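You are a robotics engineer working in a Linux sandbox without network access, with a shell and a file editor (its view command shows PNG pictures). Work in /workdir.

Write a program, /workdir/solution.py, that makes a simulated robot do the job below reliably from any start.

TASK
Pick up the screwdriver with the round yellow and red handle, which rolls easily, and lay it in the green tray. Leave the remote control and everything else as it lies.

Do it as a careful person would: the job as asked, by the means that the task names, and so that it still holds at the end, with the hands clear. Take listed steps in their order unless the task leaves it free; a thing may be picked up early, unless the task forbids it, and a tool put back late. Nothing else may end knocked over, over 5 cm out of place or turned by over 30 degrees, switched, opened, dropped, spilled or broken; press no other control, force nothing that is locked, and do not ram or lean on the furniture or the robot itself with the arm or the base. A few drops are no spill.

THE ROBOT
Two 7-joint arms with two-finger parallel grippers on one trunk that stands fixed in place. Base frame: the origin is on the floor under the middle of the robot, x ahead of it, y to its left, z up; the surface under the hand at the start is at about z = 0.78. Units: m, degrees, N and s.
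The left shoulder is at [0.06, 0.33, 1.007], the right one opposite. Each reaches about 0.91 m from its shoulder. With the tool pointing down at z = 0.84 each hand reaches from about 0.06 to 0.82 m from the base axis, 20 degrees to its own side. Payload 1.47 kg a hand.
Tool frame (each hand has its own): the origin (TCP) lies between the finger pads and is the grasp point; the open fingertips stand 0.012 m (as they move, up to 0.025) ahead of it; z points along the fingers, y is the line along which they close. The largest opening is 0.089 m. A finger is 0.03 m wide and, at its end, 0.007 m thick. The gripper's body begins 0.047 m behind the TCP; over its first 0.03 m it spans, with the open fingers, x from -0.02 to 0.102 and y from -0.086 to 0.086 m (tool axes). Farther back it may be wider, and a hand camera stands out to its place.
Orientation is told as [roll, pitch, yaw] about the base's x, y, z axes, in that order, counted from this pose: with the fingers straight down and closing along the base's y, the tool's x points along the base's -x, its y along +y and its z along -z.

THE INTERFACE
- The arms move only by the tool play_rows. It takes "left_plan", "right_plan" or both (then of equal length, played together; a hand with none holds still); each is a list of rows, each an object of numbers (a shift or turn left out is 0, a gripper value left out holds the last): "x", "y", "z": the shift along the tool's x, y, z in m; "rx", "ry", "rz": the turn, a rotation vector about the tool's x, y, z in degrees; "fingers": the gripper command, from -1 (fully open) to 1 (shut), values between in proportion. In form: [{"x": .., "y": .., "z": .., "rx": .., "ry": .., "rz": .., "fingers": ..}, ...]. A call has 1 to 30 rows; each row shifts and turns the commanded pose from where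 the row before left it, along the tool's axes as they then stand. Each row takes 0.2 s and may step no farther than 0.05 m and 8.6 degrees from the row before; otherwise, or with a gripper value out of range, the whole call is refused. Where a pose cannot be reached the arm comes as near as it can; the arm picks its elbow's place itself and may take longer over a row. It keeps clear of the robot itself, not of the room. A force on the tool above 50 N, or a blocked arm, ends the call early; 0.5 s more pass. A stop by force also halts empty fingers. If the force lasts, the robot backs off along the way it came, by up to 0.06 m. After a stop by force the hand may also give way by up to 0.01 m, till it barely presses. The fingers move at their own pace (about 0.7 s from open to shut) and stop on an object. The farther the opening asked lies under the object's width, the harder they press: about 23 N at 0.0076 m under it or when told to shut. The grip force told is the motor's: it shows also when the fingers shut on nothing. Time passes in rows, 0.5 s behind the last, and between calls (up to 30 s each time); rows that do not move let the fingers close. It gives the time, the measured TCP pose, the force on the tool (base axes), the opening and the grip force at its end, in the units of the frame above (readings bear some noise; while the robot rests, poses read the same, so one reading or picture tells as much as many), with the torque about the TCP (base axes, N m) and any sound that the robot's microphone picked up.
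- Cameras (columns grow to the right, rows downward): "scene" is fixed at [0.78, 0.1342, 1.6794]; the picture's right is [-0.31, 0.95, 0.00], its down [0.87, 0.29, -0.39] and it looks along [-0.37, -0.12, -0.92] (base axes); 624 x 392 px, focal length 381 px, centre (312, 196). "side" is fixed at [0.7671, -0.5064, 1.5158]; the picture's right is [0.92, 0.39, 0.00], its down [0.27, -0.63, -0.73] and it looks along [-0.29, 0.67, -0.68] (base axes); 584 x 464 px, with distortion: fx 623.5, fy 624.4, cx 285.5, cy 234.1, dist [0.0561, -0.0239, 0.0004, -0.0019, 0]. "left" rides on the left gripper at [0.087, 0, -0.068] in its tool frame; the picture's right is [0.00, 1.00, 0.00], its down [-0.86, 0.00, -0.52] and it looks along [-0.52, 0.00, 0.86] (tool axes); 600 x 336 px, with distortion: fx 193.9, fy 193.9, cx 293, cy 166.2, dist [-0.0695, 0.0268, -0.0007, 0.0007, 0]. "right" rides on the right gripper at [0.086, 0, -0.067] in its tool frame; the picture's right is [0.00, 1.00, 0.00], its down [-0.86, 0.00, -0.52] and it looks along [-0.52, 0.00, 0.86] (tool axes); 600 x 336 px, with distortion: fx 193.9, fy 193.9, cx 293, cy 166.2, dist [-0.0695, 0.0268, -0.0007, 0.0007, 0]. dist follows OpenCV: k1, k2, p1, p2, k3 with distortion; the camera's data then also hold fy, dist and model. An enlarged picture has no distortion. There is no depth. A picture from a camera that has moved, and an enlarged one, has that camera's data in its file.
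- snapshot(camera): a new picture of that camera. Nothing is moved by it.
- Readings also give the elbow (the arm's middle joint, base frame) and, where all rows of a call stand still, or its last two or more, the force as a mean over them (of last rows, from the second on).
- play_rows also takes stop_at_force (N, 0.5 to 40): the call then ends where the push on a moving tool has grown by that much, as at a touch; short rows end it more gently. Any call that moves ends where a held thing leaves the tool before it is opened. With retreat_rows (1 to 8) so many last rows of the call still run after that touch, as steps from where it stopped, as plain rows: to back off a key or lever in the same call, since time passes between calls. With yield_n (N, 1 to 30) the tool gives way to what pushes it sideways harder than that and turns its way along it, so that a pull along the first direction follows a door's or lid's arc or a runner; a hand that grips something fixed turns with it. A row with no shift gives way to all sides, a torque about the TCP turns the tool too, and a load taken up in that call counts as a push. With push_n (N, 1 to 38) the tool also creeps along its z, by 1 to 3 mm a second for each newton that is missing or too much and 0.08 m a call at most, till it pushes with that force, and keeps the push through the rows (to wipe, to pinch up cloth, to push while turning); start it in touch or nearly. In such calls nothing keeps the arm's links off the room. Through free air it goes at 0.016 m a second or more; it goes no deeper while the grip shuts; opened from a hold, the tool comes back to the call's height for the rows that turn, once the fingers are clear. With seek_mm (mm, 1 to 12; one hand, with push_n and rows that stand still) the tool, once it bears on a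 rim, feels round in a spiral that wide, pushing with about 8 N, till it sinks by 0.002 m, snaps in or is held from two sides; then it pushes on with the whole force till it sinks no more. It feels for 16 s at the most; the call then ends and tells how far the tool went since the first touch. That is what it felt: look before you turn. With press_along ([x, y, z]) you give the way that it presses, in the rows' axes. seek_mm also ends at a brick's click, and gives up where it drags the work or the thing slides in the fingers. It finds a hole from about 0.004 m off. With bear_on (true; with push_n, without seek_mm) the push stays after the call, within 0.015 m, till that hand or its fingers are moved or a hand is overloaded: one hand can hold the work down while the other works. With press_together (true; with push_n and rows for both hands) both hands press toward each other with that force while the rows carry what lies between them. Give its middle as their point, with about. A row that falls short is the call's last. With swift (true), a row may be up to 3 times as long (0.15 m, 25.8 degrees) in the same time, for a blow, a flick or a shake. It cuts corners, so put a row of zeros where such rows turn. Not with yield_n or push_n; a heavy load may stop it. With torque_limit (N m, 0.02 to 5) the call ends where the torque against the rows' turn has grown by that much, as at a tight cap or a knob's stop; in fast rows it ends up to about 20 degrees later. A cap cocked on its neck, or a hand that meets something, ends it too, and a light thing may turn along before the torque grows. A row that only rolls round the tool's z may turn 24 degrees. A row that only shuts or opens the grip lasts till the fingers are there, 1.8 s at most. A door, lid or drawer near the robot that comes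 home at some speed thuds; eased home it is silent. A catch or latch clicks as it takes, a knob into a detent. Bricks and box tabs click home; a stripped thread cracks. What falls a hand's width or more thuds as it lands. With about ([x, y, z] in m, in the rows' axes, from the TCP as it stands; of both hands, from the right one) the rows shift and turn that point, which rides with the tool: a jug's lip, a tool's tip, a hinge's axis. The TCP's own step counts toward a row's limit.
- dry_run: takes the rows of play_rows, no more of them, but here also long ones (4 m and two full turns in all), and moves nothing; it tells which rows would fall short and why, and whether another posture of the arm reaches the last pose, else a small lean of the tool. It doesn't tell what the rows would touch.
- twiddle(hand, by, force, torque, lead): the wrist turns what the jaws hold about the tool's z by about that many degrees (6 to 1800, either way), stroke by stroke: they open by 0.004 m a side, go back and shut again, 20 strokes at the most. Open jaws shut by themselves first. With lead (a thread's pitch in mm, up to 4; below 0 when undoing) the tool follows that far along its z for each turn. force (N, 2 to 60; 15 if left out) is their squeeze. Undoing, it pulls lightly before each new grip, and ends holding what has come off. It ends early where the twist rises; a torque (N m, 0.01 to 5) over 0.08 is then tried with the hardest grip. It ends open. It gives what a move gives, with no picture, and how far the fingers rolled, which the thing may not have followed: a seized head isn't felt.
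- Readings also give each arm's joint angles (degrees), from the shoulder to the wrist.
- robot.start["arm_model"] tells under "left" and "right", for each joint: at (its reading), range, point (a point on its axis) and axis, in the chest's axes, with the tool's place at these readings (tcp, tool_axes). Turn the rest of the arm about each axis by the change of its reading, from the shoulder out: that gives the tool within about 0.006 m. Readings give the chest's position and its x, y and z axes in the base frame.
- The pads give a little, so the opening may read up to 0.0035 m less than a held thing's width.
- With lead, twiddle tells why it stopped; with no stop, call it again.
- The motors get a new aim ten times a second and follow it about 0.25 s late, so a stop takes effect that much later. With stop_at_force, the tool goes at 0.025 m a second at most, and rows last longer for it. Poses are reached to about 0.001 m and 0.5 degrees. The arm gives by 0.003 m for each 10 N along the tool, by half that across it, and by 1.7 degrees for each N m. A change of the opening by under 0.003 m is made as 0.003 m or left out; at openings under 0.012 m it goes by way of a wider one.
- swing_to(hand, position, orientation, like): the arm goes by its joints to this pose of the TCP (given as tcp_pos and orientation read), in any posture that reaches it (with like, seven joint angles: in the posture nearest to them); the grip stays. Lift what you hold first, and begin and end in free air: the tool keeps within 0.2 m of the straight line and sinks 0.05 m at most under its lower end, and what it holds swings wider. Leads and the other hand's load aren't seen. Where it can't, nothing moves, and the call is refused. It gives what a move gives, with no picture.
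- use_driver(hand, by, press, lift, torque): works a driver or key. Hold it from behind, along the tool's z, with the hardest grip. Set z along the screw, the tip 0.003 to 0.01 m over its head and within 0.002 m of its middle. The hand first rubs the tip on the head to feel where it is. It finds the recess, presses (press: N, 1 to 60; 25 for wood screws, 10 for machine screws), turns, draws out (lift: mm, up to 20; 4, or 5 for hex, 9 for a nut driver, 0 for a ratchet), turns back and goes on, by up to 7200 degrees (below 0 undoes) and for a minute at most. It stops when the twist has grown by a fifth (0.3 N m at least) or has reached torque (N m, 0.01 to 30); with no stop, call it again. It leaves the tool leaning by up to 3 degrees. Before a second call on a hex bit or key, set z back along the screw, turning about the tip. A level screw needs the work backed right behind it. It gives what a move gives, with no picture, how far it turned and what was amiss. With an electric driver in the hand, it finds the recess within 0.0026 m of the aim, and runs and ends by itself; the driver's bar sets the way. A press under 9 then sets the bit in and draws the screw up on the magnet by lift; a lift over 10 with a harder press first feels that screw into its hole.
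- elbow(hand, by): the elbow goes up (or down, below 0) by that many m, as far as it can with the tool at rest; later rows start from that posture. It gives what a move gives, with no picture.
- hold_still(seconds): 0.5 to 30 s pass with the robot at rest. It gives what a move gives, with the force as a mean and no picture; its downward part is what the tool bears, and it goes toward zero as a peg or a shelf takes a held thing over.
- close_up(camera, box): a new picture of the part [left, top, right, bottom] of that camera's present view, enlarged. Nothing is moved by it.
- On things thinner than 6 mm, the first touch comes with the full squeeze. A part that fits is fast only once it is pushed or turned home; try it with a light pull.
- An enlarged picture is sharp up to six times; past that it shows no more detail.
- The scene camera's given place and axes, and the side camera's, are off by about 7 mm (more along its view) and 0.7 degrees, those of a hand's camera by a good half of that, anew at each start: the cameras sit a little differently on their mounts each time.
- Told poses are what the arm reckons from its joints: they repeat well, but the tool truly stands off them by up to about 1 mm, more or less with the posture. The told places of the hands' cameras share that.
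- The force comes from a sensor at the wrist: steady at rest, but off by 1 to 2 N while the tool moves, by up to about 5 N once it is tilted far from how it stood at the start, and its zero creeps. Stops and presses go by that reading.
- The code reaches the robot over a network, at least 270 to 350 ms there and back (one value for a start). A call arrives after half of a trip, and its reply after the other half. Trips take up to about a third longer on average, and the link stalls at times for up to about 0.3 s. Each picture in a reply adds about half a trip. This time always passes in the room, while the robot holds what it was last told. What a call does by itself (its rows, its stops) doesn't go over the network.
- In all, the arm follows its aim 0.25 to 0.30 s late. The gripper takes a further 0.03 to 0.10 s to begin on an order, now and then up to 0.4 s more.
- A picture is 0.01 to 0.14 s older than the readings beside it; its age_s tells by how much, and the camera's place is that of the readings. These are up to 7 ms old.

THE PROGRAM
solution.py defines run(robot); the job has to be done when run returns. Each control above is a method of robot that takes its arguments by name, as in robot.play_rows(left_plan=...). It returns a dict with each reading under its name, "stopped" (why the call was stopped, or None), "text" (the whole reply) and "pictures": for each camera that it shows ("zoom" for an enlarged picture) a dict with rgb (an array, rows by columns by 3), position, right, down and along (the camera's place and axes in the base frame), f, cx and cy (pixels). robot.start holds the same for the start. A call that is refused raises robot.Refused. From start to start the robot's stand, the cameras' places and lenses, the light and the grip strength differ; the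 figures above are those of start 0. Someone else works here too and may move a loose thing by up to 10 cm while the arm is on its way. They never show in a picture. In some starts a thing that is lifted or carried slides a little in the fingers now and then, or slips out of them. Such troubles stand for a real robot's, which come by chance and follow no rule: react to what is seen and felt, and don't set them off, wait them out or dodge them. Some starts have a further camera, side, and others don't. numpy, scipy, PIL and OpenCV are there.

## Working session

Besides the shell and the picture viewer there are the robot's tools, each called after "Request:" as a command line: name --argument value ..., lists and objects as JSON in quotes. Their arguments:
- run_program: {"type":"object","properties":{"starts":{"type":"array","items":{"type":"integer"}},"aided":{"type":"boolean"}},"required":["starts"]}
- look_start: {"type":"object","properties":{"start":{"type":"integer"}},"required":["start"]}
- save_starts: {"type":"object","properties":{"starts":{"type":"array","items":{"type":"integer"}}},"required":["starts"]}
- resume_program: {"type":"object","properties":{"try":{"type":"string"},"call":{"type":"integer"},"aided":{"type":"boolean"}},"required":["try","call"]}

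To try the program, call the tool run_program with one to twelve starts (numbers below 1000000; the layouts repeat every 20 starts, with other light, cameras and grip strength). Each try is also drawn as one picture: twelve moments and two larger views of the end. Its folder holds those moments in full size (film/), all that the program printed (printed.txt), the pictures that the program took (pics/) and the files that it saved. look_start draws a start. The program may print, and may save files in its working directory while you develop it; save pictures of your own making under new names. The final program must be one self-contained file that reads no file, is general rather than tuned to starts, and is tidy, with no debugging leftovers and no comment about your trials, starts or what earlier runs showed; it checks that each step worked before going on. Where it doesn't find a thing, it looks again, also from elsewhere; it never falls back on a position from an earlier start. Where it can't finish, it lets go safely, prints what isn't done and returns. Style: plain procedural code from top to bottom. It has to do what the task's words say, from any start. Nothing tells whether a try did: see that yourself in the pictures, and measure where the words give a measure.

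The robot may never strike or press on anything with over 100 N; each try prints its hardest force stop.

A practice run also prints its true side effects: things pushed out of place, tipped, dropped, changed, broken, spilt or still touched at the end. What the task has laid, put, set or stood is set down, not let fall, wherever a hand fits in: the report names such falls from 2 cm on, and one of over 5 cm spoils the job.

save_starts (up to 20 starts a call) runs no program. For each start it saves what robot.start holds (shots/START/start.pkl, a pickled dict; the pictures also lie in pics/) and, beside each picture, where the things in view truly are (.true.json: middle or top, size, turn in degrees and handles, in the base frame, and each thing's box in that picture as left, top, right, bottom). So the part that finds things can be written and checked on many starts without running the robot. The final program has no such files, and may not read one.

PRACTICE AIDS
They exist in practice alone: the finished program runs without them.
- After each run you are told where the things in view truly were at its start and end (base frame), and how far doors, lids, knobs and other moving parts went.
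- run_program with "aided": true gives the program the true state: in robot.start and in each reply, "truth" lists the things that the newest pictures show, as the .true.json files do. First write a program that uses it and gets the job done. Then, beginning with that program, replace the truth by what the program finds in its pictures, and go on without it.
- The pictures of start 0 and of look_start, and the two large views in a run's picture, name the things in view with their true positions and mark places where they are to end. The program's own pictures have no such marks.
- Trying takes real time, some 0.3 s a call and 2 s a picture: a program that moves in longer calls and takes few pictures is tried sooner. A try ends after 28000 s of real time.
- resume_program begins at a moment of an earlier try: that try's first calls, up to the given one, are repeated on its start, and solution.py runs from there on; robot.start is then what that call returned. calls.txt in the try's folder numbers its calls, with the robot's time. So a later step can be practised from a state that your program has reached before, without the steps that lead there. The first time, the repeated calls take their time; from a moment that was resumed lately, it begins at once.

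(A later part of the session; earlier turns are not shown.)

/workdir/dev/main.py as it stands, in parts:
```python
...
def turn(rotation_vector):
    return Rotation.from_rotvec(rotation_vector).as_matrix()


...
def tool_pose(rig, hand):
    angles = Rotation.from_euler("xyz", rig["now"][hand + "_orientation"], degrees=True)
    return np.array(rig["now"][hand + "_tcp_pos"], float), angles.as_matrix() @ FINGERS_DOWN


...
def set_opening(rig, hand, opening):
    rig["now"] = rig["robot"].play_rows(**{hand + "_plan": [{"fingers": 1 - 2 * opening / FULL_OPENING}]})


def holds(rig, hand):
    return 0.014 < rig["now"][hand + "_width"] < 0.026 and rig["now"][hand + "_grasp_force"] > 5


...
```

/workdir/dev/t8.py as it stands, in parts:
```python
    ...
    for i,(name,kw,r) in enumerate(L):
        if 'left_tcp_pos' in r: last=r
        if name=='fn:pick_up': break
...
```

Request:
run_program --starts '[24,25,26,27,28,29,30,31]' --aided true

```text
start 24: the program ran to its end; ended at 52 s after 40 calls; force stops 0; side effects: none; picture: runs/006_start24/film.png
truly, at the start (base frame, m): yellow and red screwdriver middle [0.688, 0.007, 0.808], turned -75.0 degrees; ready tray top [0.42, -0.05, 0.783], turned 0.0 degrees; remote control middle [0.708, -0.004, 0.788], turned -83.0 degrees; ready tray middle [0.42, -0.05, 0.8], turned 0.0 degrees; cell tester middle [0.605, 0.265, 0.794], turned -90.0 degrees; cell tester slider middle [0.623, 0.293, 0.807], slid to -0.0 (shut 0.0, open 0.004); spare phone battery middle [0.6, -0.244, 0.782], turned -88.0 degrees; heating plate dial middle [0.586, 0.373, 0.811], turned to 0.0 degrees (shut 0.0, open 270.0); mobile phone middle [0.597, -0.126, 0.784], turned 2.0 degrees; charger start key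 middle [0.573, -0.363, 0.797], slid to -0.0 (shut 0.0, open 0.002); white corner bracket middle [0.595, 0.063, 0.781], turned -90.0 degrees; phone battery middle [0.646, 0.126, 0.786], turned -125.0 degrees; battery charger middle [0.635, -0.335, 0.799], turned -90.0 degrees; steel shield plate middle [0.667, 0.156, 0.78], turned -90.0 degrees; opened phone middle [0.657, 0.119, 0.786], turned -125.0 degrees; glue spreader middle [0.668, -0.161, 0.786], turned -88.0 degrees
truly, at the end (base frame, m): yellow and red screwdriver middle [0.429, -0.05, 0.794], turned -90.0 degrees; ready tray top [0.42, -0.05, 0.783], turned 0.0 degrees; remote control middle [0.708, -0.004, 0.788], turned -83.0 degrees; heating plate dial middle [0.586, 0.373, 0.811], turned to 0.0 degrees (shut 0.0, open 270.0); charger start key middle [0.573, -0.363, 0.797], slid to -0.0 (shut 0.0, open 0.002); cell tester slider middle [0.623, 0.293, 0.807], slid to -0.0 (shut 0.0, open 0.004); cell tester middle [0.605, 0.265, 0.794], turned -90.0 degrees; spare phone battery middle [0.6, -0.244, 0.782], turned -88.0 degrees; battery charger middle [0.635, -0.335, 0.799], turned -90.0 degrees; heating plate middle [0.66, 0.435, 0.815], turned -90.0 degrees; ready tray middle [0.42, -0.05, 0.8], turned 0.0 degrees; mobile phone middle [0.597, -0.126, 0.784], turned 2.0 degrees; triple-a cell middle [0.678, 0.265, 0.789], turned -90.0 degrees; triple-a cell middle [0.695, 0.265, 0.789], turned -90.0 degrees; soldering iron lead middle [0.688, -0.426, 0.788]; cell dish middle [0.695, 0.265, 0.787], turned -90.0 degrees
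truly, parts that move: cell tester slider slides from 0 (shut) to 4 (open) mm: -0 at the start, -0 to -0 on the way, -0 at the end; heating plate dial turns from 0 (shut) to 270 (open) degrees: 0 at the start, 0 to 0 on the way, 0 at the end; charger start key slides from 0 (shut) to 2 (open) mm: -0 at the start, -0 to -0 on the way, -0 at the end; remote last key slides from 0 (shut) to 1 (open) mm: -0 at the start, -0 to -0 on the way, -0 at the end; remote number zero key slides from 0 (shut) to 1 (open) mm: -0 at the start, -0 to -0 on the way, -0 at the end; remote number nine key slides from 0 (shut) to 1 (open) mm: -0 at the start, -0 to -0 on the way, -0 at the end; remote list key slides from 0 (shut) to 1 (open) mm: -0 at the start, -0 to -0 on the way, -0 at the end; remote number eight key slides from 0 (shut) to 1 (open) mm: -0 at the start, -0 to -0 on the way, -0 at the end
calibrate_camera right [-0.1 -1.4 -4.4]
fit_handle [ 0.6954 -0.0214  0.8066] pitch 0.1 err [-0.3 -0.1 -1.4]
pick_up True z 0.8249 w 0.0208
lay_in_tray True [0.4288, -0.0672, 0.8124] w 0.0208
The screwdriver lies in the tray.

start 25: the program ran to its end; ended at 53 s after 40 calls; force stops 0; side effects: none; picture: runs/006_start25/film.png
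truly, at the start (base frame, m): yellow and red screwdriver middle [0.638, 0.007, 0.808], turned -75.0 degrees; ready tray top [0.37, -0.05, 0.783], turned 0.0 degrees; remote control middle [0.658, -0.004, 0.788], turned -83.0 degrees; spare phone battery middle [0.55, -0.244, 0.782], turned -88.0 degrees; mobile phone middle [0.547, -0.126, 0.784], turned 2.0 degrees; ready tray middle [0.37, -0.05, 0.8], turned 0.0 degrees; charger start key middle [0.523, -0.363, 0.797], slid to -0.0 (shut 0.0, open 0.002); battery charger middle [0.585, -0.335, 0.799], turned -90.0 degrees; glue spreader middle [0.618, -0.161, 0.786], turned -88.0 degrees; white corner bracket middle [0.545, 0.064, 0.781], turned -90.0 degrees; remote last key middle [0.577, -0.03, 0.797], slid to -0.0 (shut 0.0, open 0.001); remote list key middle [0.573, 0.002, 0.797], slid to -0.0 (shut 0.0, open 0.001); remote number nine key middle [0.588, -0.028, 0.797], slid to -0.0 (shut 0.0, open 0.001); remote number zero key middle [0.575, -0.014, 0.797], slid to -0.0 (shut 0.0, open 0.001); remote number seven key middle [0.584, 0.003, 0.797], slid to -0.0 (shut 0.0, open 0.001); remote number six key middle [0.599, -0.027, 0.797], slid to -0.0 (shut 0.0, open 0.001)
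truly, at the end (base frame, m): yellow and red screwdriver middle [0.36, -0.047, 0.794], turned -90.0 degrees; ready tray top [0.37, -0.05, 0.783], turned 0.0 degrees; remote control middle [0.658, -0.004, 0.788], turned -83.0 degrees; heating plate dial middle [0.536, 0.373, 0.811], turned to 0.0 degrees (shut 0.0, open 270.0); charger start key middle [0.523, -0.363, 0.797], slid to -0.0 (shut 0.0, open 0.002); cell tester slider middle [0.573, 0.293, 0.807], slid to -0.0 (shut 0.0, open 0.004); cell tester middle [0.555, 0.265, 0.794], turned -90.0 degrees; battery charger middle [0.585, -0.335, 0.799], turned -90.0 degrees; spare phone battery middle [0.55, -0.244, 0.782], turned -88.0 degrees; heating plate middle [0.61, 0.435, 0.815], turned -90.0 degrees; triple-a cell middle [0.628, 0.265, 0.789], turned -90.0 degrees; mobile phone middle [0.547, -0.126, 0.784], turned 2.0 degrees; triple-a cell middle [0.645, 0.265, 0.789], turned -90.0 degrees; soldering iron lead middle [0.638, -0.426, 0.788]; cell dish middle [0.645, 0.265, 0.787], turned -90.0 degrees; ready tray middle [0.37, -0.05, 0.8], turned 0.0 degrees
truly, parts that move: charger start key slides from 0 (shut) to 2 (open) mm: -0 at the start, -0 to -0 on the way, -0 at the end; remote last key slides from 0 (shut) to 1 (open) mm: -0 at the start, -0 to -0 on the way, -0 at the end; remote list key slides from 0 (shut) to 1 (open) mm: -0 at the start, -0 to -0 on the way, -0 at the end; remote number nine key slides from 0 (shut) to 1 (open) mm: -0 at the start, -0 to -0 on the way, -0 at the end; remote number zero key slides from 0 (shut) to 1 (open) mm: -0 at the start, -0 to -0 on the way, -0 at the end; remote number seven key slides from 0 (shut) to 1 (open) mm: -0 at the start, -0 to -0 on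 the way, -0 at the end; remote number six key slides from 0 (shut) to 1 (open) mm: -0 at the start, -0 to -0 on the way, -0 at the end; heating plate dial turns from 0 (shut) to 270 (open) degrees: 0 at the start, 0 to 0 on the way, 0 at the end
calibrate_camera right [-0.9  0.7  3.7]
fit_handle [ 0.6446 -0.0212  0.8075] pitch -0.4 err [-1.2  0.  -0.7]
pick_up True z 0.826 w 0.0208
lay_in_tray True [0.36, -0.0643, 0.8154] w 0.0208
The screwdriver lies in the tray.

start 26: the program ran to its end; ended at 53 s after 41 calls; force stops 0; side effects: none; picture: runs/006_start26/film.png
truly, at the start (base frame, m): yellow and red screwdriver middle [0.688, 0.057, 0.808], turned -75.0 degrees; ready tray top [0.42, 0.0, 0.783], turned 0.0 degrees; remote control middle [0.708, 0.046, 0.788], turned -83.0 degrees; ready tray middle [0.42, 0.0, 0.8], turned 0.0 degrees; mobile phone middle [0.597, -0.076, 0.784], turned 2.0 degrees; spare phone battery middle [0.6, -0.194, 0.782], turned -88.0 degrees; charger start key middle [0.573, -0.313, 0.797], slid to -0.0 (shut 0.0, open 0.002); glue spreader middle [0.668, -0.111, 0.786], turned -88.0 degrees; battery charger middle [0.635, -0.285, 0.799], turned -90.0 degrees; remote last key middle [0.627, 0.02, 0.797], slid to -0.0 (shut 0.0, open 0.001); remote number zero key middle [0.625, 0.036, 0.797], slid to -0.0 (shut 0.0, open 0.001); remote number nine key middle [0.638, 0.022, 0.797], slid to -0.0 (shut 0.0, open 0.001); remote number eight key middle [0.636, 0.038, 0.797], slid to -0.0 (shut 0.0, open 0.001); remote number six key middle [0.649, 0.023, 0.797], slid to -0.0 (shut 0.0, open 0.001); remote list key middle [0.623, 0.052, 0.797], slid to -0.0 (shut 0.0, open 0.001); remote number five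 key middle [0.647, 0.039, 0.797], slid to -0.0 (shut 0.0, open 0.001)
truly, at the end (base frame, m): yellow and red screwdriver middle [0.405, 0.005, 0.794], turned -90.0 degrees; ready tray top [0.42, 0.0, 0.783], turned 0.0 degrees; remote control middle [0.708, 0.046, 0.788], turned -83.0 degrees; charger start key middle [0.573, -0.313, 0.797], slid to -0.0 (shut 0.0, open 0.002); heating plate dial middle [0.586, 0.423, 0.811], turned to 0.0 degrees (shut 0.0, open 270.0); cell tester slider middle [0.623, 0.343, 0.807], slid to -0.0 (shut 0.0, open 0.004); cell tester middle [0.605, 0.315, 0.794], turned -90.0 degrees; battery charger middle [0.635, -0.285, 0.799], turned -90.0 degrees; spare phone battery middle [0.6, -0.194, 0.782], turned -88.0 degrees; heating plate middle [0.66, 0.485, 0.815], turned -90.0 degrees; triple-a cell middle [0.678, 0.315, 0.789], turned -90.0 degrees; white corner bracket middle [0.595, 0.113, 0.781], turned -90.0 degrees; phone battery middle [0.646, 0.176, 0.786], turned -125.0 degrees; soldering iron lead middle [0.688, -0.376, 0.788]; soldering iron middle [0.724, -0.435, 0.821], turned 90.0 degrees; triple-a cell middle [0.695, 0.315, 0.789], turned -90.0 degrees
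truly, parts that move: charger start key slides from 0 (shut) to 2 (open) mm: -0 at the start, -0 to -0 on the way, -0 at the end; remote last key slides from 0 (shut) to 1 (open) mm: -0 at the start, -0 to -0 on the way, -0 at the end; remote number zero key slides from 0 (shut) to 1 (open) mm: -0 at the start, -0 to -0 on the way, -0 at the end; remote number nine key slides from 0 (shut) to 1 (open) mm: -0 at the start, -0 to -0 on the way, -0 at the end; remote number eight key slides from 0 (shut) to 1 (open) mm: -0 at the start, -0 to -0 on the way, -0 at the end; remote number six key slides from 0 (shut) to 1 (open) mm: -0 at the start, -0 to -0 on the way, -0 at the end; remote list key slides from 0 (shut) to 1 (open) mm: -0 at the start, -0 to -0 on the way, -0 at the end; remote number five key slides from 0 (shut) to 1 (open) mm: -0 at the start, -0 to -0 on the way, -0 at the end
calibrate_camera left [ 0.5  5.5 -1.9]
fit_handle [0.6959 0.0274 0.8084] pitch -0.6 err [ 0.3 -1.3  0. ]
pick_up True z 0.8269 w 0.0208
lay_in_tray True [0.4049, -0.0136, 0.8141] w 0.0208
The screwdriver lies in the tray.

start 27: the program ran to its end; ended at 50 s after 40 calls; force stops 0; side effects: none; picture: runs/006_start27/film.png
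truly, at the start (base frame, m): yellow and red screwdriver middle [0.688, 0.007, 0.808], turned -75.0 degrees; ready tray top [0.42, -0.05, 0.783], turned 0.0 degrees; remote control middle [0.708, -0.004, 0.788], turned -83.0 degrees; ready tray middle [0.42, -0.05, 0.8], turned 0.0 degrees; mobile phone middle [0.597, -0.126, 0.784], turned 2.0 degrees; spare phone battery middle [0.6, -0.244, 0.782], turned -88.0 degrees; remote last key middle [0.627, -0.03, 0.797], slid to -0.0 (shut 0.0, open 0.001); remote number zero key middle [0.625, -0.014, 0.797], slid to -0.0 (shut 0.0, open 0.001); glue spreader middle [0.668, -0.161, 0.786], turned -88.0 degrees; charger start key middle [0.573, -0.363, 0.797], slid to -0.0 (shut 0.0, open 0.002); remote number nine key middle [0.638, -0.028, 0.797], slid to -0.0 (shut 0.0, open 0.001); remote list key middle [0.623, 0.002, 0.797], slid to -0.0 (shut 0.0, open 0.001); remote number eight key middle [0.636, -0.012, 0.797], slid to -0.0 (shut 0.0, open 0.001); remote number six key middle [0.649, -0.027, 0.797], slid to -0.0 (shut 0.0, open 0.001); remote number seven key middle [0.634, 0.003, 0.797], slid to -0.0 (shut 0.0, open 0.001); remote number five key middle [0.647, -0.011, 0.797], slid to -0.0 (shut 0.0, open 0.001)
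truly, at the end (base frame, m): yellow and red screwdriver middle [0.418, -0.033, 0.794], turned -90.0 degrees; ready tray top [0.42, -0.05, 0.783], turned 0.0 degrees; remote control middle [0.708, -0.004, 0.788], turned -83.0 degrees; heating plate dial middle [0.586, 0.373, 0.811], turned to 0.0 degrees (shut 0.0, open 270.0); charger start key middle [0.573, -0.363, 0.797], slid to -0.0 (shut 0.0, open 0.002); cell tester slider middle [0.623, 0.293, 0.807], slid to -0.0 (shut 0.0, open 0.004); cell tester middle [0.605, 0.265, 0.794], turned -90.0 degrees; spare phone battery middle [0.6, -0.244, 0.782], turned -88.0 degrees; battery charger middle [0.635, -0.335, 0.799], turned -90.0 degrees; heating plate middle [0.66, 0.435, 0.815], turned -90.0 degrees; ready tray middle [0.42, -0.05, 0.8], turned 0.0 degrees; mobile phone middle [0.597, -0.126, 0.784], turned 2.0 degrees; triple-a cell middle [0.678, 0.265, 0.789], turned -90.0 degrees; triple-a cell middle [0.695, 0.265, 0.789], turned -90.0 degrees; soldering iron lead middle [0.688, -0.426, 0.788]; cell dish middle [0.695, 0.265, 0.787], turned -90.0 degrees
truly, parts that move: remote last key slides from 0 (shut) to 1 (open) mm: -0 at the start, -0 to -0 on the way, -0 at the end; remote number zero key slides from 0 (shut) to 1 (open) mm: -0 at the start, -0 to -0 on the way, -0 at the end; charger start key slides from 0 (shut) to 2 (open) mm: -0 at the start, -0 to -0 on the way, -0 at the end; remote number nine key slides from 0 (shut) to 1 (open) mm: -0 at the start, -0 to -0 on the way, -0 at the end; remote list key slides from 0 (shut) to 1 (open) mm: -0 at the start, -0 to -0 on the way, -0 at the end; remote number eight key slides from 0 (shut) to 1 (open) mm: -0 at the start, -0 to -0 on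 the way, -0 at the end; remote number six key slides from 0 (shut) to 1 (open) mm: -0 at the start, -0 to -0 on the way, -0 at the end; remote number seven key slides from 0 (shut) to 1 (open) mm: -0 at the start, -0 to -0 on the way, -0 at the end
calibrate_camera right [ 0.9 -1.8 -0.6]
fit_handle [ 0.6954 -0.0204  0.8085] pitch -0.0 err [-0.3  0.8  0.4]
pick_up True z 0.8277 w 0.0207
lay_in_tray True [0.4183, -0.0496, 0.8144] w 0.0207
The screwdriver lies in the tray.

start 28: the program ran to its end; ended at 51 s after 41 calls; force stops 0; side effects: none; picture: runs/006_start28/film.png
truly, at the start (base frame, m): yellow and red screwdriver middle [0.638, 0.007, 0.808], turned -75.0 degrees; ready tray top [0.37, -0.05, 0.783], turned 0.0 degrees; remote control middle [0.658, -0.004, 0.788], turned -83.0 degrees; mobile phone middle [0.547, -0.126, 0.784], turned 2.0 degrees; ready tray middle [0.37, -0.05, 0.8], turned 0.0 degrees; spare phone battery middle [0.55, -0.244, 0.782], turned -88.0 degrees; glue spreader middle [0.618, -0.161, 0.786], turned -88.0 degrees; charger start key middle [0.523, -0.363, 0.797], slid to -0.0 (shut 0.0, open 0.002); remote last key middle [0.577, -0.03, 0.797], slid to -0.0 (shut 0.0, open 0.001); battery charger middle [0.585, -0.335, 0.799], turned -90.0 degrees; remote number nine key middle [0.588, -0.028, 0.797], slid to -0.0 (shut 0.0, open 0.001); remote number zero key middle [0.575, -0.014, 0.797], slid to -0.0 (shut 0.0, open 0.001); remote number six key middle [0.599, -0.027, 0.797], slid to -0.0 (shut 0.0, open 0.001); remote number eight key middle [0.586, -0.012, 0.797], slid to -0.0 (shut 0.0, open 0.001); remote list key middle [0.573, 0.002, 0.797], slid to -0.0 (shut 0.0, open 0.001);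 remote number three key middle [0.61, -0.026, 0.797], slid to -0.0 (shut 0.0, open 0.001)
truly, at the end (base frame, m): yellow and red screwdriver middle [0.374, -0.04, 0.794], turned -90.0 degrees; ready tray top [0.37, -0.05, 0.783], turned 0.0 degrees; remote control middle [0.658, -0.004, 0.788], turned -83.0 degrees; heating plate dial middle [0.536, 0.373, 0.811], turned to 0.0 degrees (shut 0.0, open 270.0); charger start key middle [0.523, -0.363, 0.797], slid to -0.0 (shut 0.0, open 0.002); cell tester slider middle [0.573, 0.293, 0.807], slid to -0.0 (shut 0.0, open 0.004); cell tester middle [0.555, 0.265, 0.794], turned -90.0 degrees; battery charger middle [0.585, -0.335, 0.799], turned -90.0 degrees; spare phone battery middle [0.55, -0.244, 0.782], turned -88.0 degrees; heating plate middle [0.61, 0.435, 0.815], turned -90.0 degrees; triple-a cell middle [0.628, 0.265, 0.789], turned -90.0 degrees; mobile phone middle [0.547, -0.126, 0.784], turned 2.0 degrees; triple-a cell middle [0.645, 0.265, 0.789], turned -90.0 degrees; soldering iron lead middle [0.638, -0.426, 0.788]; cell dish middle [0.645, 0.265, 0.787], turned -90.0 degrees; ready tray middle [0.37, -0.05, 0.8], turned 0.0 degrees
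truly, parts that move: charger start key slides from 0 (shut) to 2 (open) mm: -0 at the start, -0 to -0 on the way, -0 at the end; remote last key slides from 0 (shut) to 1 (open) mm: -0 at the start, -0 to -0 on the way, -0 at the end; remote number nine key slides from 0 (shut) to 1 (open) mm: -0 at the start, -0 to -0 on the way, -0 at the end; remote number zero key slides from 0 (shut) to 1 (open) mm: -0 at the start, -0 to -0 on the way, -0 at the end; remote number six key slides from 0 (shut) to 1 (open) mm: -0 at the start, -0 to -0 on the way, -0 at the end; remote number eight key slides from 0 (shut) to 1 (open) mm: -0 at the start, -0 to -0 on the way, -0 at the end; remote list key slides from 0 (shut) to 1 (open) mm: -0 at the start, -0 to -0 on the way, -0 at the end; remote number three key slides from 0 (shut) to 1 (open) mm: -0 at the start, -0 to -0 on the way, -0 at the end
calibrate_camera right [ 0.5 -1.8 -3.8]
fit_handle [ 0.6454 -0.0207  0.8083] pitch -0.5 err [-0.2  0.6  0.1]
pick_up True z 0.8262 w 0.0207
lay_in_tray True [0.374, -0.0577, 0.812] w 0.0207
The screwdriver lies in the tray.

start 29: the program ran to its end; ended at 55 s after 41 calls; force stops 0; side effects: none; picture: runs/006_start29/film.png
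truly, at the start (base frame, m): yellow and red screwdriver middle [0.688, 0.057, 0.808], turned -75.0 degrees; ready tray top [0.42, 0.0, 0.783], turned 0.0 degrees; remote control middle [0.708, 0.046, 0.788], turned -83.0 degrees; ready tray middle [0.42, 0.0, 0.8], turned 0.0 degrees; cell tester middle [0.605, 0.315, 0.794], turned -90.0 degrees; cell tester slider middle [0.623, 0.343, 0.807], slid to -0.0 (shut 0.0, open 0.004); white corner bracket middle [0.595, 0.113, 0.781], turned -90.0 degrees; heating plate dial middle [0.586, 0.423, 0.811], turned to 0.0 degrees (shut 0.0, open 270.0); mobile phone middle [0.597, -0.076, 0.784], turned 2.0 degrees; phone battery middle [0.646, 0.176, 0.786], turned -125.0 degrees; spare phone battery middle [0.6, -0.194, 0.782], turned -88.0 degrees; opened phone middle [0.657, 0.169, 0.786], turned -125.0 degrees; remote list key middle [0.623, 0.052, 0.797], slid to -0.0 (shut 0.0, open 0.001); steel shield plate middle [0.667, 0.206, 0.78], turned -90.0 degrees; remote number seven key middle [0.634, 0.053, 0.797], slid to -0.0 (shut 0.0, open 0.001); remote number zero key middle [0.625, 0.036, 0.797], slid to -0.0 (shut 0.0, open 0.001)
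truly, at the end (base frame, m): yellow and red screwdriver middle [0.418, 0.015, 0.794], turned -90.0 degrees; ready tray top [0.42, 0.0, 0.783], turned 0.0 degrees; remote control middle [0.708, 0.046, 0.788], turned -83.0 degrees; charger start key middle [0.573, -0.313, 0.797], slid to -0.0 (shut 0.0, open 0.002); heating plate dial middle [0.586, 0.423, 0.811], turned to 0.0 degrees (shut 0.0, open 270.0); cell tester slider middle [0.623, 0.343, 0.807], slid to -0.0 (shut 0.0, open 0.004); cell tester middle [0.605, 0.315, 0.794], turned -90.0 degrees; battery charger middle [0.635, -0.285, 0.799], turned -90.0 degrees; spare phone battery middle [0.6, -0.194, 0.782], turned -88.0 degrees; heating plate middle [0.66, 0.485, 0.815], turned -90.0 degrees; triple-a cell middle [0.678, 0.315, 0.789], turned -90.0 degrees; phone battery middle [0.646, 0.176, 0.786], turned -125.0 degrees; white corner bracket middle [0.595, 0.113, 0.781], turned -90.0 degrees; soldering iron lead middle [0.688, -0.376, 0.788]; triple-a cell middle [0.695, 0.315, 0.789], turned -90.0 degrees; soldering iron middle [0.724, -0.435, 0.821], turned 90.0 degrees
truly, parts that move: cell tester slider slides from 0 (shut) to 4 (open) mm: -0 at the start, -0 to -0 on the way, -0 at the end; heating plate dial turns from 0 (shut) to 270 (open) degrees: 0 at the start, 0 to 0 on the way, 0 at the end; remote list key slides from 0 (shut) to 1 (open) mm: -0 at the start, -0 to -0 on the way, -0 at the end; remote number seven key slides from 0 (shut) to 1 (open) mm: -0 at the start, -0 to -0 on the way, -0 at the end; remote number zero key slides from 0 (shut) to 1 (open) mm: -0 at the start, -0 to -0 on the way, -0 at the end; charger start key slides from 0 (shut) to 2 (open) mm: -0 at the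 start, -0 to -0 on the way, -0 at the end; remote last key slides from 0 (shut) to 1 (open) mm: -0 at the start, -0 to -0 on the way, -0 at the end; remote number eight key slides from 0 (shut) to 1 (open) mm: -0 at the start, -0 to -0 on the way, -0 at the end
calibrate_camera left [-0.5 -2.2 -3.1]
fit_handle [0.6956 0.0283 0.8073] pitch -0.3 err [-0.1 -0.4 -0.9]
pick_up True z 0.8254 w 0.0209
lay_in_tray True [0.4172, -0.0023, 0.8122] w 0.0209
The screwdriver lies in the tray.

start 30: the program ran to its end; ended at 50 s after 40 calls; force stops 0; side effects: none; picture: runs/006_start30/film.png
truly, at the start (base frame, m): yellow and red screwdriver middle [0.688, 0.007, 0.808], turned -75.0 degrees; ready tray top [0.42, -0.05, 0.783], turned 0.0 degrees; remote control middle [0.708, -0.004, 0.788], turned -83.0 degrees; ready tray middle [0.42, -0.05, 0.8], turned 0.0 degrees; cell tester middle [0.605, 0.265, 0.794], turned -90.0 degrees; cell tester slider middle [0.623, 0.293, 0.807], slid to -0.0 (shut 0.0, open 0.004); white corner bracket middle [0.595, 0.063, 0.781], turned -90.0 degrees; spare phone battery middle [0.6, -0.244, 0.782], turned -88.0 degrees; charger start key middle [0.573, -0.363, 0.797], slid to -0.0 (shut 0.0, open 0.002); heating plate dial middle [0.586, 0.373, 0.811], turned to 0.0 degrees (shut 0.0, open 270.0); mobile phone middle [0.597, -0.126, 0.784], turned 2.0 degrees; phone battery middle [0.646, 0.126, 0.786], turned -125.0 degrees; opened phone middle [0.657, 0.119, 0.786], turned -125.0 degrees; steel shield plate middle [0.667, 0.156, 0.78], turned -90.0 degrees; battery charger middle [0.635, -0.335, 0.799], turned -90.0 degrees; remote list key middle [0.623, 0.002, 0.797], slid to -0.0 (shut 0.0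, open 0.001)
truly, at the end (base frame, m): yellow and red screwdriver middle [0.426, -0.048, 0.794], turned -90.0 degrees; ready tray top [0.42, -0.05, 0.783], turned 0.0 degrees; remote control middle [0.708, -0.004, 0.788], turned -83.0 degrees; heating plate dial middle [0.586, 0.373, 0.811], turned to 0.0 degrees (shut 0.0, open 270.0); charger start key middle [0.573, -0.363, 0.797], slid to -0.0 (shut 0.0, open 0.002); cell tester slider middle [0.623, 0.293, 0.807], slid to -0.0 (shut 0.0, open 0.004); cell tester middle [0.605, 0.265, 0.794], turned -90.0 degrees; spare phone battery middle [0.6, -0.244, 0.782], turned -88.0 degrees; battery charger middle [0.635, -0.335, 0.799], turned -90.0 degrees; heating plate middle [0.66, 0.435, 0.815], turned -90.0 degrees; ready tray middle [0.42, -0.05, 0.8], turned 0.0 degrees; mobile phone middle [0.597, -0.126, 0.784], turned 2.0 degrees; triple-a cell middle [0.678, 0.265, 0.789], turned -90.0 degrees; triple-a cell middle [0.695, 0.265, 0.789], turned -90.0 degrees; soldering iron lead middle [0.688, -0.426, 0.788]; cell dish middle [0.695, 0.265, 0.787], turned -90.0 degrees
truly, parts that move: cell tester slider slides from 0 (shut) to 4 (open) mm: -0 at the start, -0 to -0 on the way, -0 at the end; charger start key slides from 0 (shut) to 2 (open) mm: -0 at the start, -0 to -0 on the way, -0 at the end; heating plate dial turns from 0 (shut) to 270 (open) degrees: 0 at the start, 0 to 0 on the way, 0 at the end; remote list key slides from 0 (shut) to 1 (open) mm: -0 at the start, -0 to -0 on the way, -0 at the end; remote last key slides from 0 (shut) to 1 (open) mm: -0 at the start, -0 to -0 on the way, -0 at the end; remote number zero key slides from 0 (shut) to 1 (open) mm: -0 at the start, -0 to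 -0 on the way, -0 at the end; remote number nine key slides from 0 (shut) to 1 (open) mm: -0 at the start, -0 to -0 on the way, -0 at the end; remote number eight key slides from 0 (shut) to 1 (open) mm: -0 at the start, -0 to -0 on the way, -0 at the end
calibrate_camera right [-3.  -4.9 -3.1]
fit_handle [ 0.6944 -0.0202  0.8079] pitch -0.0 err [-1.3  1.  -0.1]
pick_up True z 0.8261 w 0.0208
lay_in_tray True [0.4262, -0.0653, 0.8125] w 0.0208
The screwdriver lies in the tray.

start 31: the program ran to its end; ended at 54 s after 41 calls; force stops 0; side effects: none; picture: runs/006_start31/film.png
truly, at the start (base frame, m): yellow and red screwdriver middle [0.638, 0.007, 0.808], turned -75.0 degrees; ready tray top [0.37, -0.05, 0.783], turned 0.0 degrees; remote control middle [0.658, -0.004, 0.788], turned -83.0 degrees; mobile phone middle [0.547, -0.126, 0.784], turned 2.0 degrees; ready tray middle [0.37, -0.05, 0.8], turned 0.0 degrees; white corner bracket middle [0.545, 0.064, 0.781], turned -90.0 degrees; spare phone battery middle [0.55, -0.244, 0.782], turned -88.0 degrees; phone battery middle [0.596, 0.126, 0.786], turned -125.0 degrees; remote list key middle [0.573, 0.002, 0.797], slid to -0.0 (shut 0.0, open 0.001); remote number seven key middle [0.584, 0.003, 0.797], slid to -0.0 (shut 0.0, open 0.001); opened phone middle [0.607, 0.119, 0.786], turned -125.0 degrees; remote number zero key middle [0.575, -0.014, 0.797], slid to -0.0 (shut 0.0, open 0.001); glue spreader middle [0.618, -0.161, 0.786], turned -88.0 degrees; remote number four key middle [0.596, 0.005, 0.797], slid to -0.0 (shut 0.0, open 0.001); cell tester middle [0.555, 0.265, 0.794], turned -90.0 degrees; remote number eight key middle [0.586, -0.012, 0.797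], slid to -0.0 (shut 0.0, open 0.001)
truly, at the end (base frame, m): yellow and red screwdriver middle [0.357, -0.043, 0.794], turned -90.0 degrees; ready tray top [0.37, -0.05, 0.783], turned 0.0 degrees; remote control middle [0.658, -0.004, 0.788], turned -83.0 degrees; heating plate dial middle [0.536, 0.373, 0.811], turned to 0.0 degrees (shut 0.0, open 270.0); charger start key middle [0.523, -0.363, 0.797], slid to -0.0 (shut 0.0, open 0.002); cell tester slider middle [0.573, 0.293, 0.807], slid to -0.0 (shut 0.0, open 0.004); cell tester middle [0.555, 0.265, 0.794], turned -90.0 degrees; battery charger middle [0.585, -0.335, 0.799], turned -90.0 degrees; spare phone battery middle [0.55, -0.244, 0.782], turned -88.0 degrees; heating plate middle [0.61, 0.435, 0.815], turned -90.0 degrees; triple-a cell middle [0.628, 0.265, 0.789], turned -90.0 degrees; mobile phone middle [0.547, -0.126, 0.784], turned 2.0 degrees; soldering iron lead middle [0.638, -0.426, 0.788]; triple-a cell middle [0.645, 0.265, 0.789], turned -90.0 degrees; cell dish middle [0.645, 0.265, 0.787], turned -90.0 degrees; ready tray middle [0.37, -0.05, 0.8], turned 0.0 degrees
truly, parts that move: remote list key slides from 0 (shut) to 1 (open) mm: -0 at the start, -0 to -0 on the way, -0 at the end; remote number seven key slides from 0 (shut) to 1 (open) mm: -0 at the start, -0 to -0 on the way, -0 at the end; remote number zero key slides from 0 (shut) to 1 (open) mm: -0 at the start, -0 to -0 on the way, -0 at the end; remote number four key slides from 0 (shut) to 1 (open) mm: -0 at the start, -0 to -0 on the way, -0 at the end; remote number eight key slides from 0 (shut) to 1 (open) mm: -0 at the start, -0 to -0 on the way, -0 at the end; heating plate dial turns from 0 (shut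) to 270 (open) degrees: 0 at the start, 0 to 0 on the way, 0 at the end; remote last key slides from 0 (shut) to 1 (open) mm: -0 at the start, -0 to -0 on the way, -0 at the end; charger start key slides from 0 (shut) to 2 (open) mm: -0 at the start, -0 to -0 on the way, -0 at the end
calibrate_camera right [-1.3 -2.1 -3.6]
fit_handle [ 0.6455 -0.0202  0.8075] pitch -0.3 err [-0.1  1.1 -0.7]
pick_up True z 0.826 w 0.0207
lay_in_tray True [0.3567, -0.0594, 0.8132] w 0.0207
The screwdriver lies in the tray.
```

```bash
cd /workdir
cat > dev/mkdrop.py <<'E'
import pickle, sys
plan = dict(a.split(':') for a in sys.argv[1:])
table = {}
for s, f in plan.items():
    st = pickle.load(open('shots/%s/start.pkl' % s, 'rb'))
    table[tuple(round(float(v), 3) for v in st['left_tcp_pos'])] = float(f)
code = '''

# ---- practice only: let the screwdriver fall on the way (share < 0: during the lift)
DROPS = %r
_move = move
def move(rig, hand, position, axes=None, step=0.035, touch=None):
    key = min(DROPS, key=lambda k: np.linalg.norm(np.subtract(k, rig["robot"].start["left_tcp_pos"])))
    share = DROPS[key]
    if not rig.get("dropped") and holds(rig, hand) and step == (0.012 if share < 0 else 0.025):
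        rig["dropped"] = True
        here, present = tool_pose(rig, hand)
        if axes is not None:
            axes = present @ turn(abs(share) * Rotation.from_matrix(present.T @ axes).as_rotvec())
        _move(rig, hand, here + abs(share) * (position - here), axes, step)
        set_opening(rig, hand, 0.026)
        set_opening(rig, hand, 0.0)
        print("DROP", share, rig["now"][hand + "_tcp_pos"])
        return False
    return _move(rig, hand, position, axes, step, touch)
''' % table
open('solution.py', 'w').write(open('dev/main.py').read() + code + open('dev/shim.py').read())
E
python3 dev/mkdrop.py 0:-0.5 1:-1 2:0.15 3:0.3 4:0.45 5:0.55 6:0.65 7:0.9 && python3 -c "import solution; print(solution.DROPS)"
```

```text
{(0.356, 0.162, 1.106): -0.5, (0.371, 0.122, 1.095): -1.0, (0.428, 0.178, 1.064): 0.15, (0.415, 0.205, 1.063): 0.3, (0.425, 0.183, 1.041): 0.45, (0.441, 0.142, 1.051): 0.55, (0.413, 0.21, 1.053): 0.65, (0.44, 0.142, 1.029): 0.9}
```

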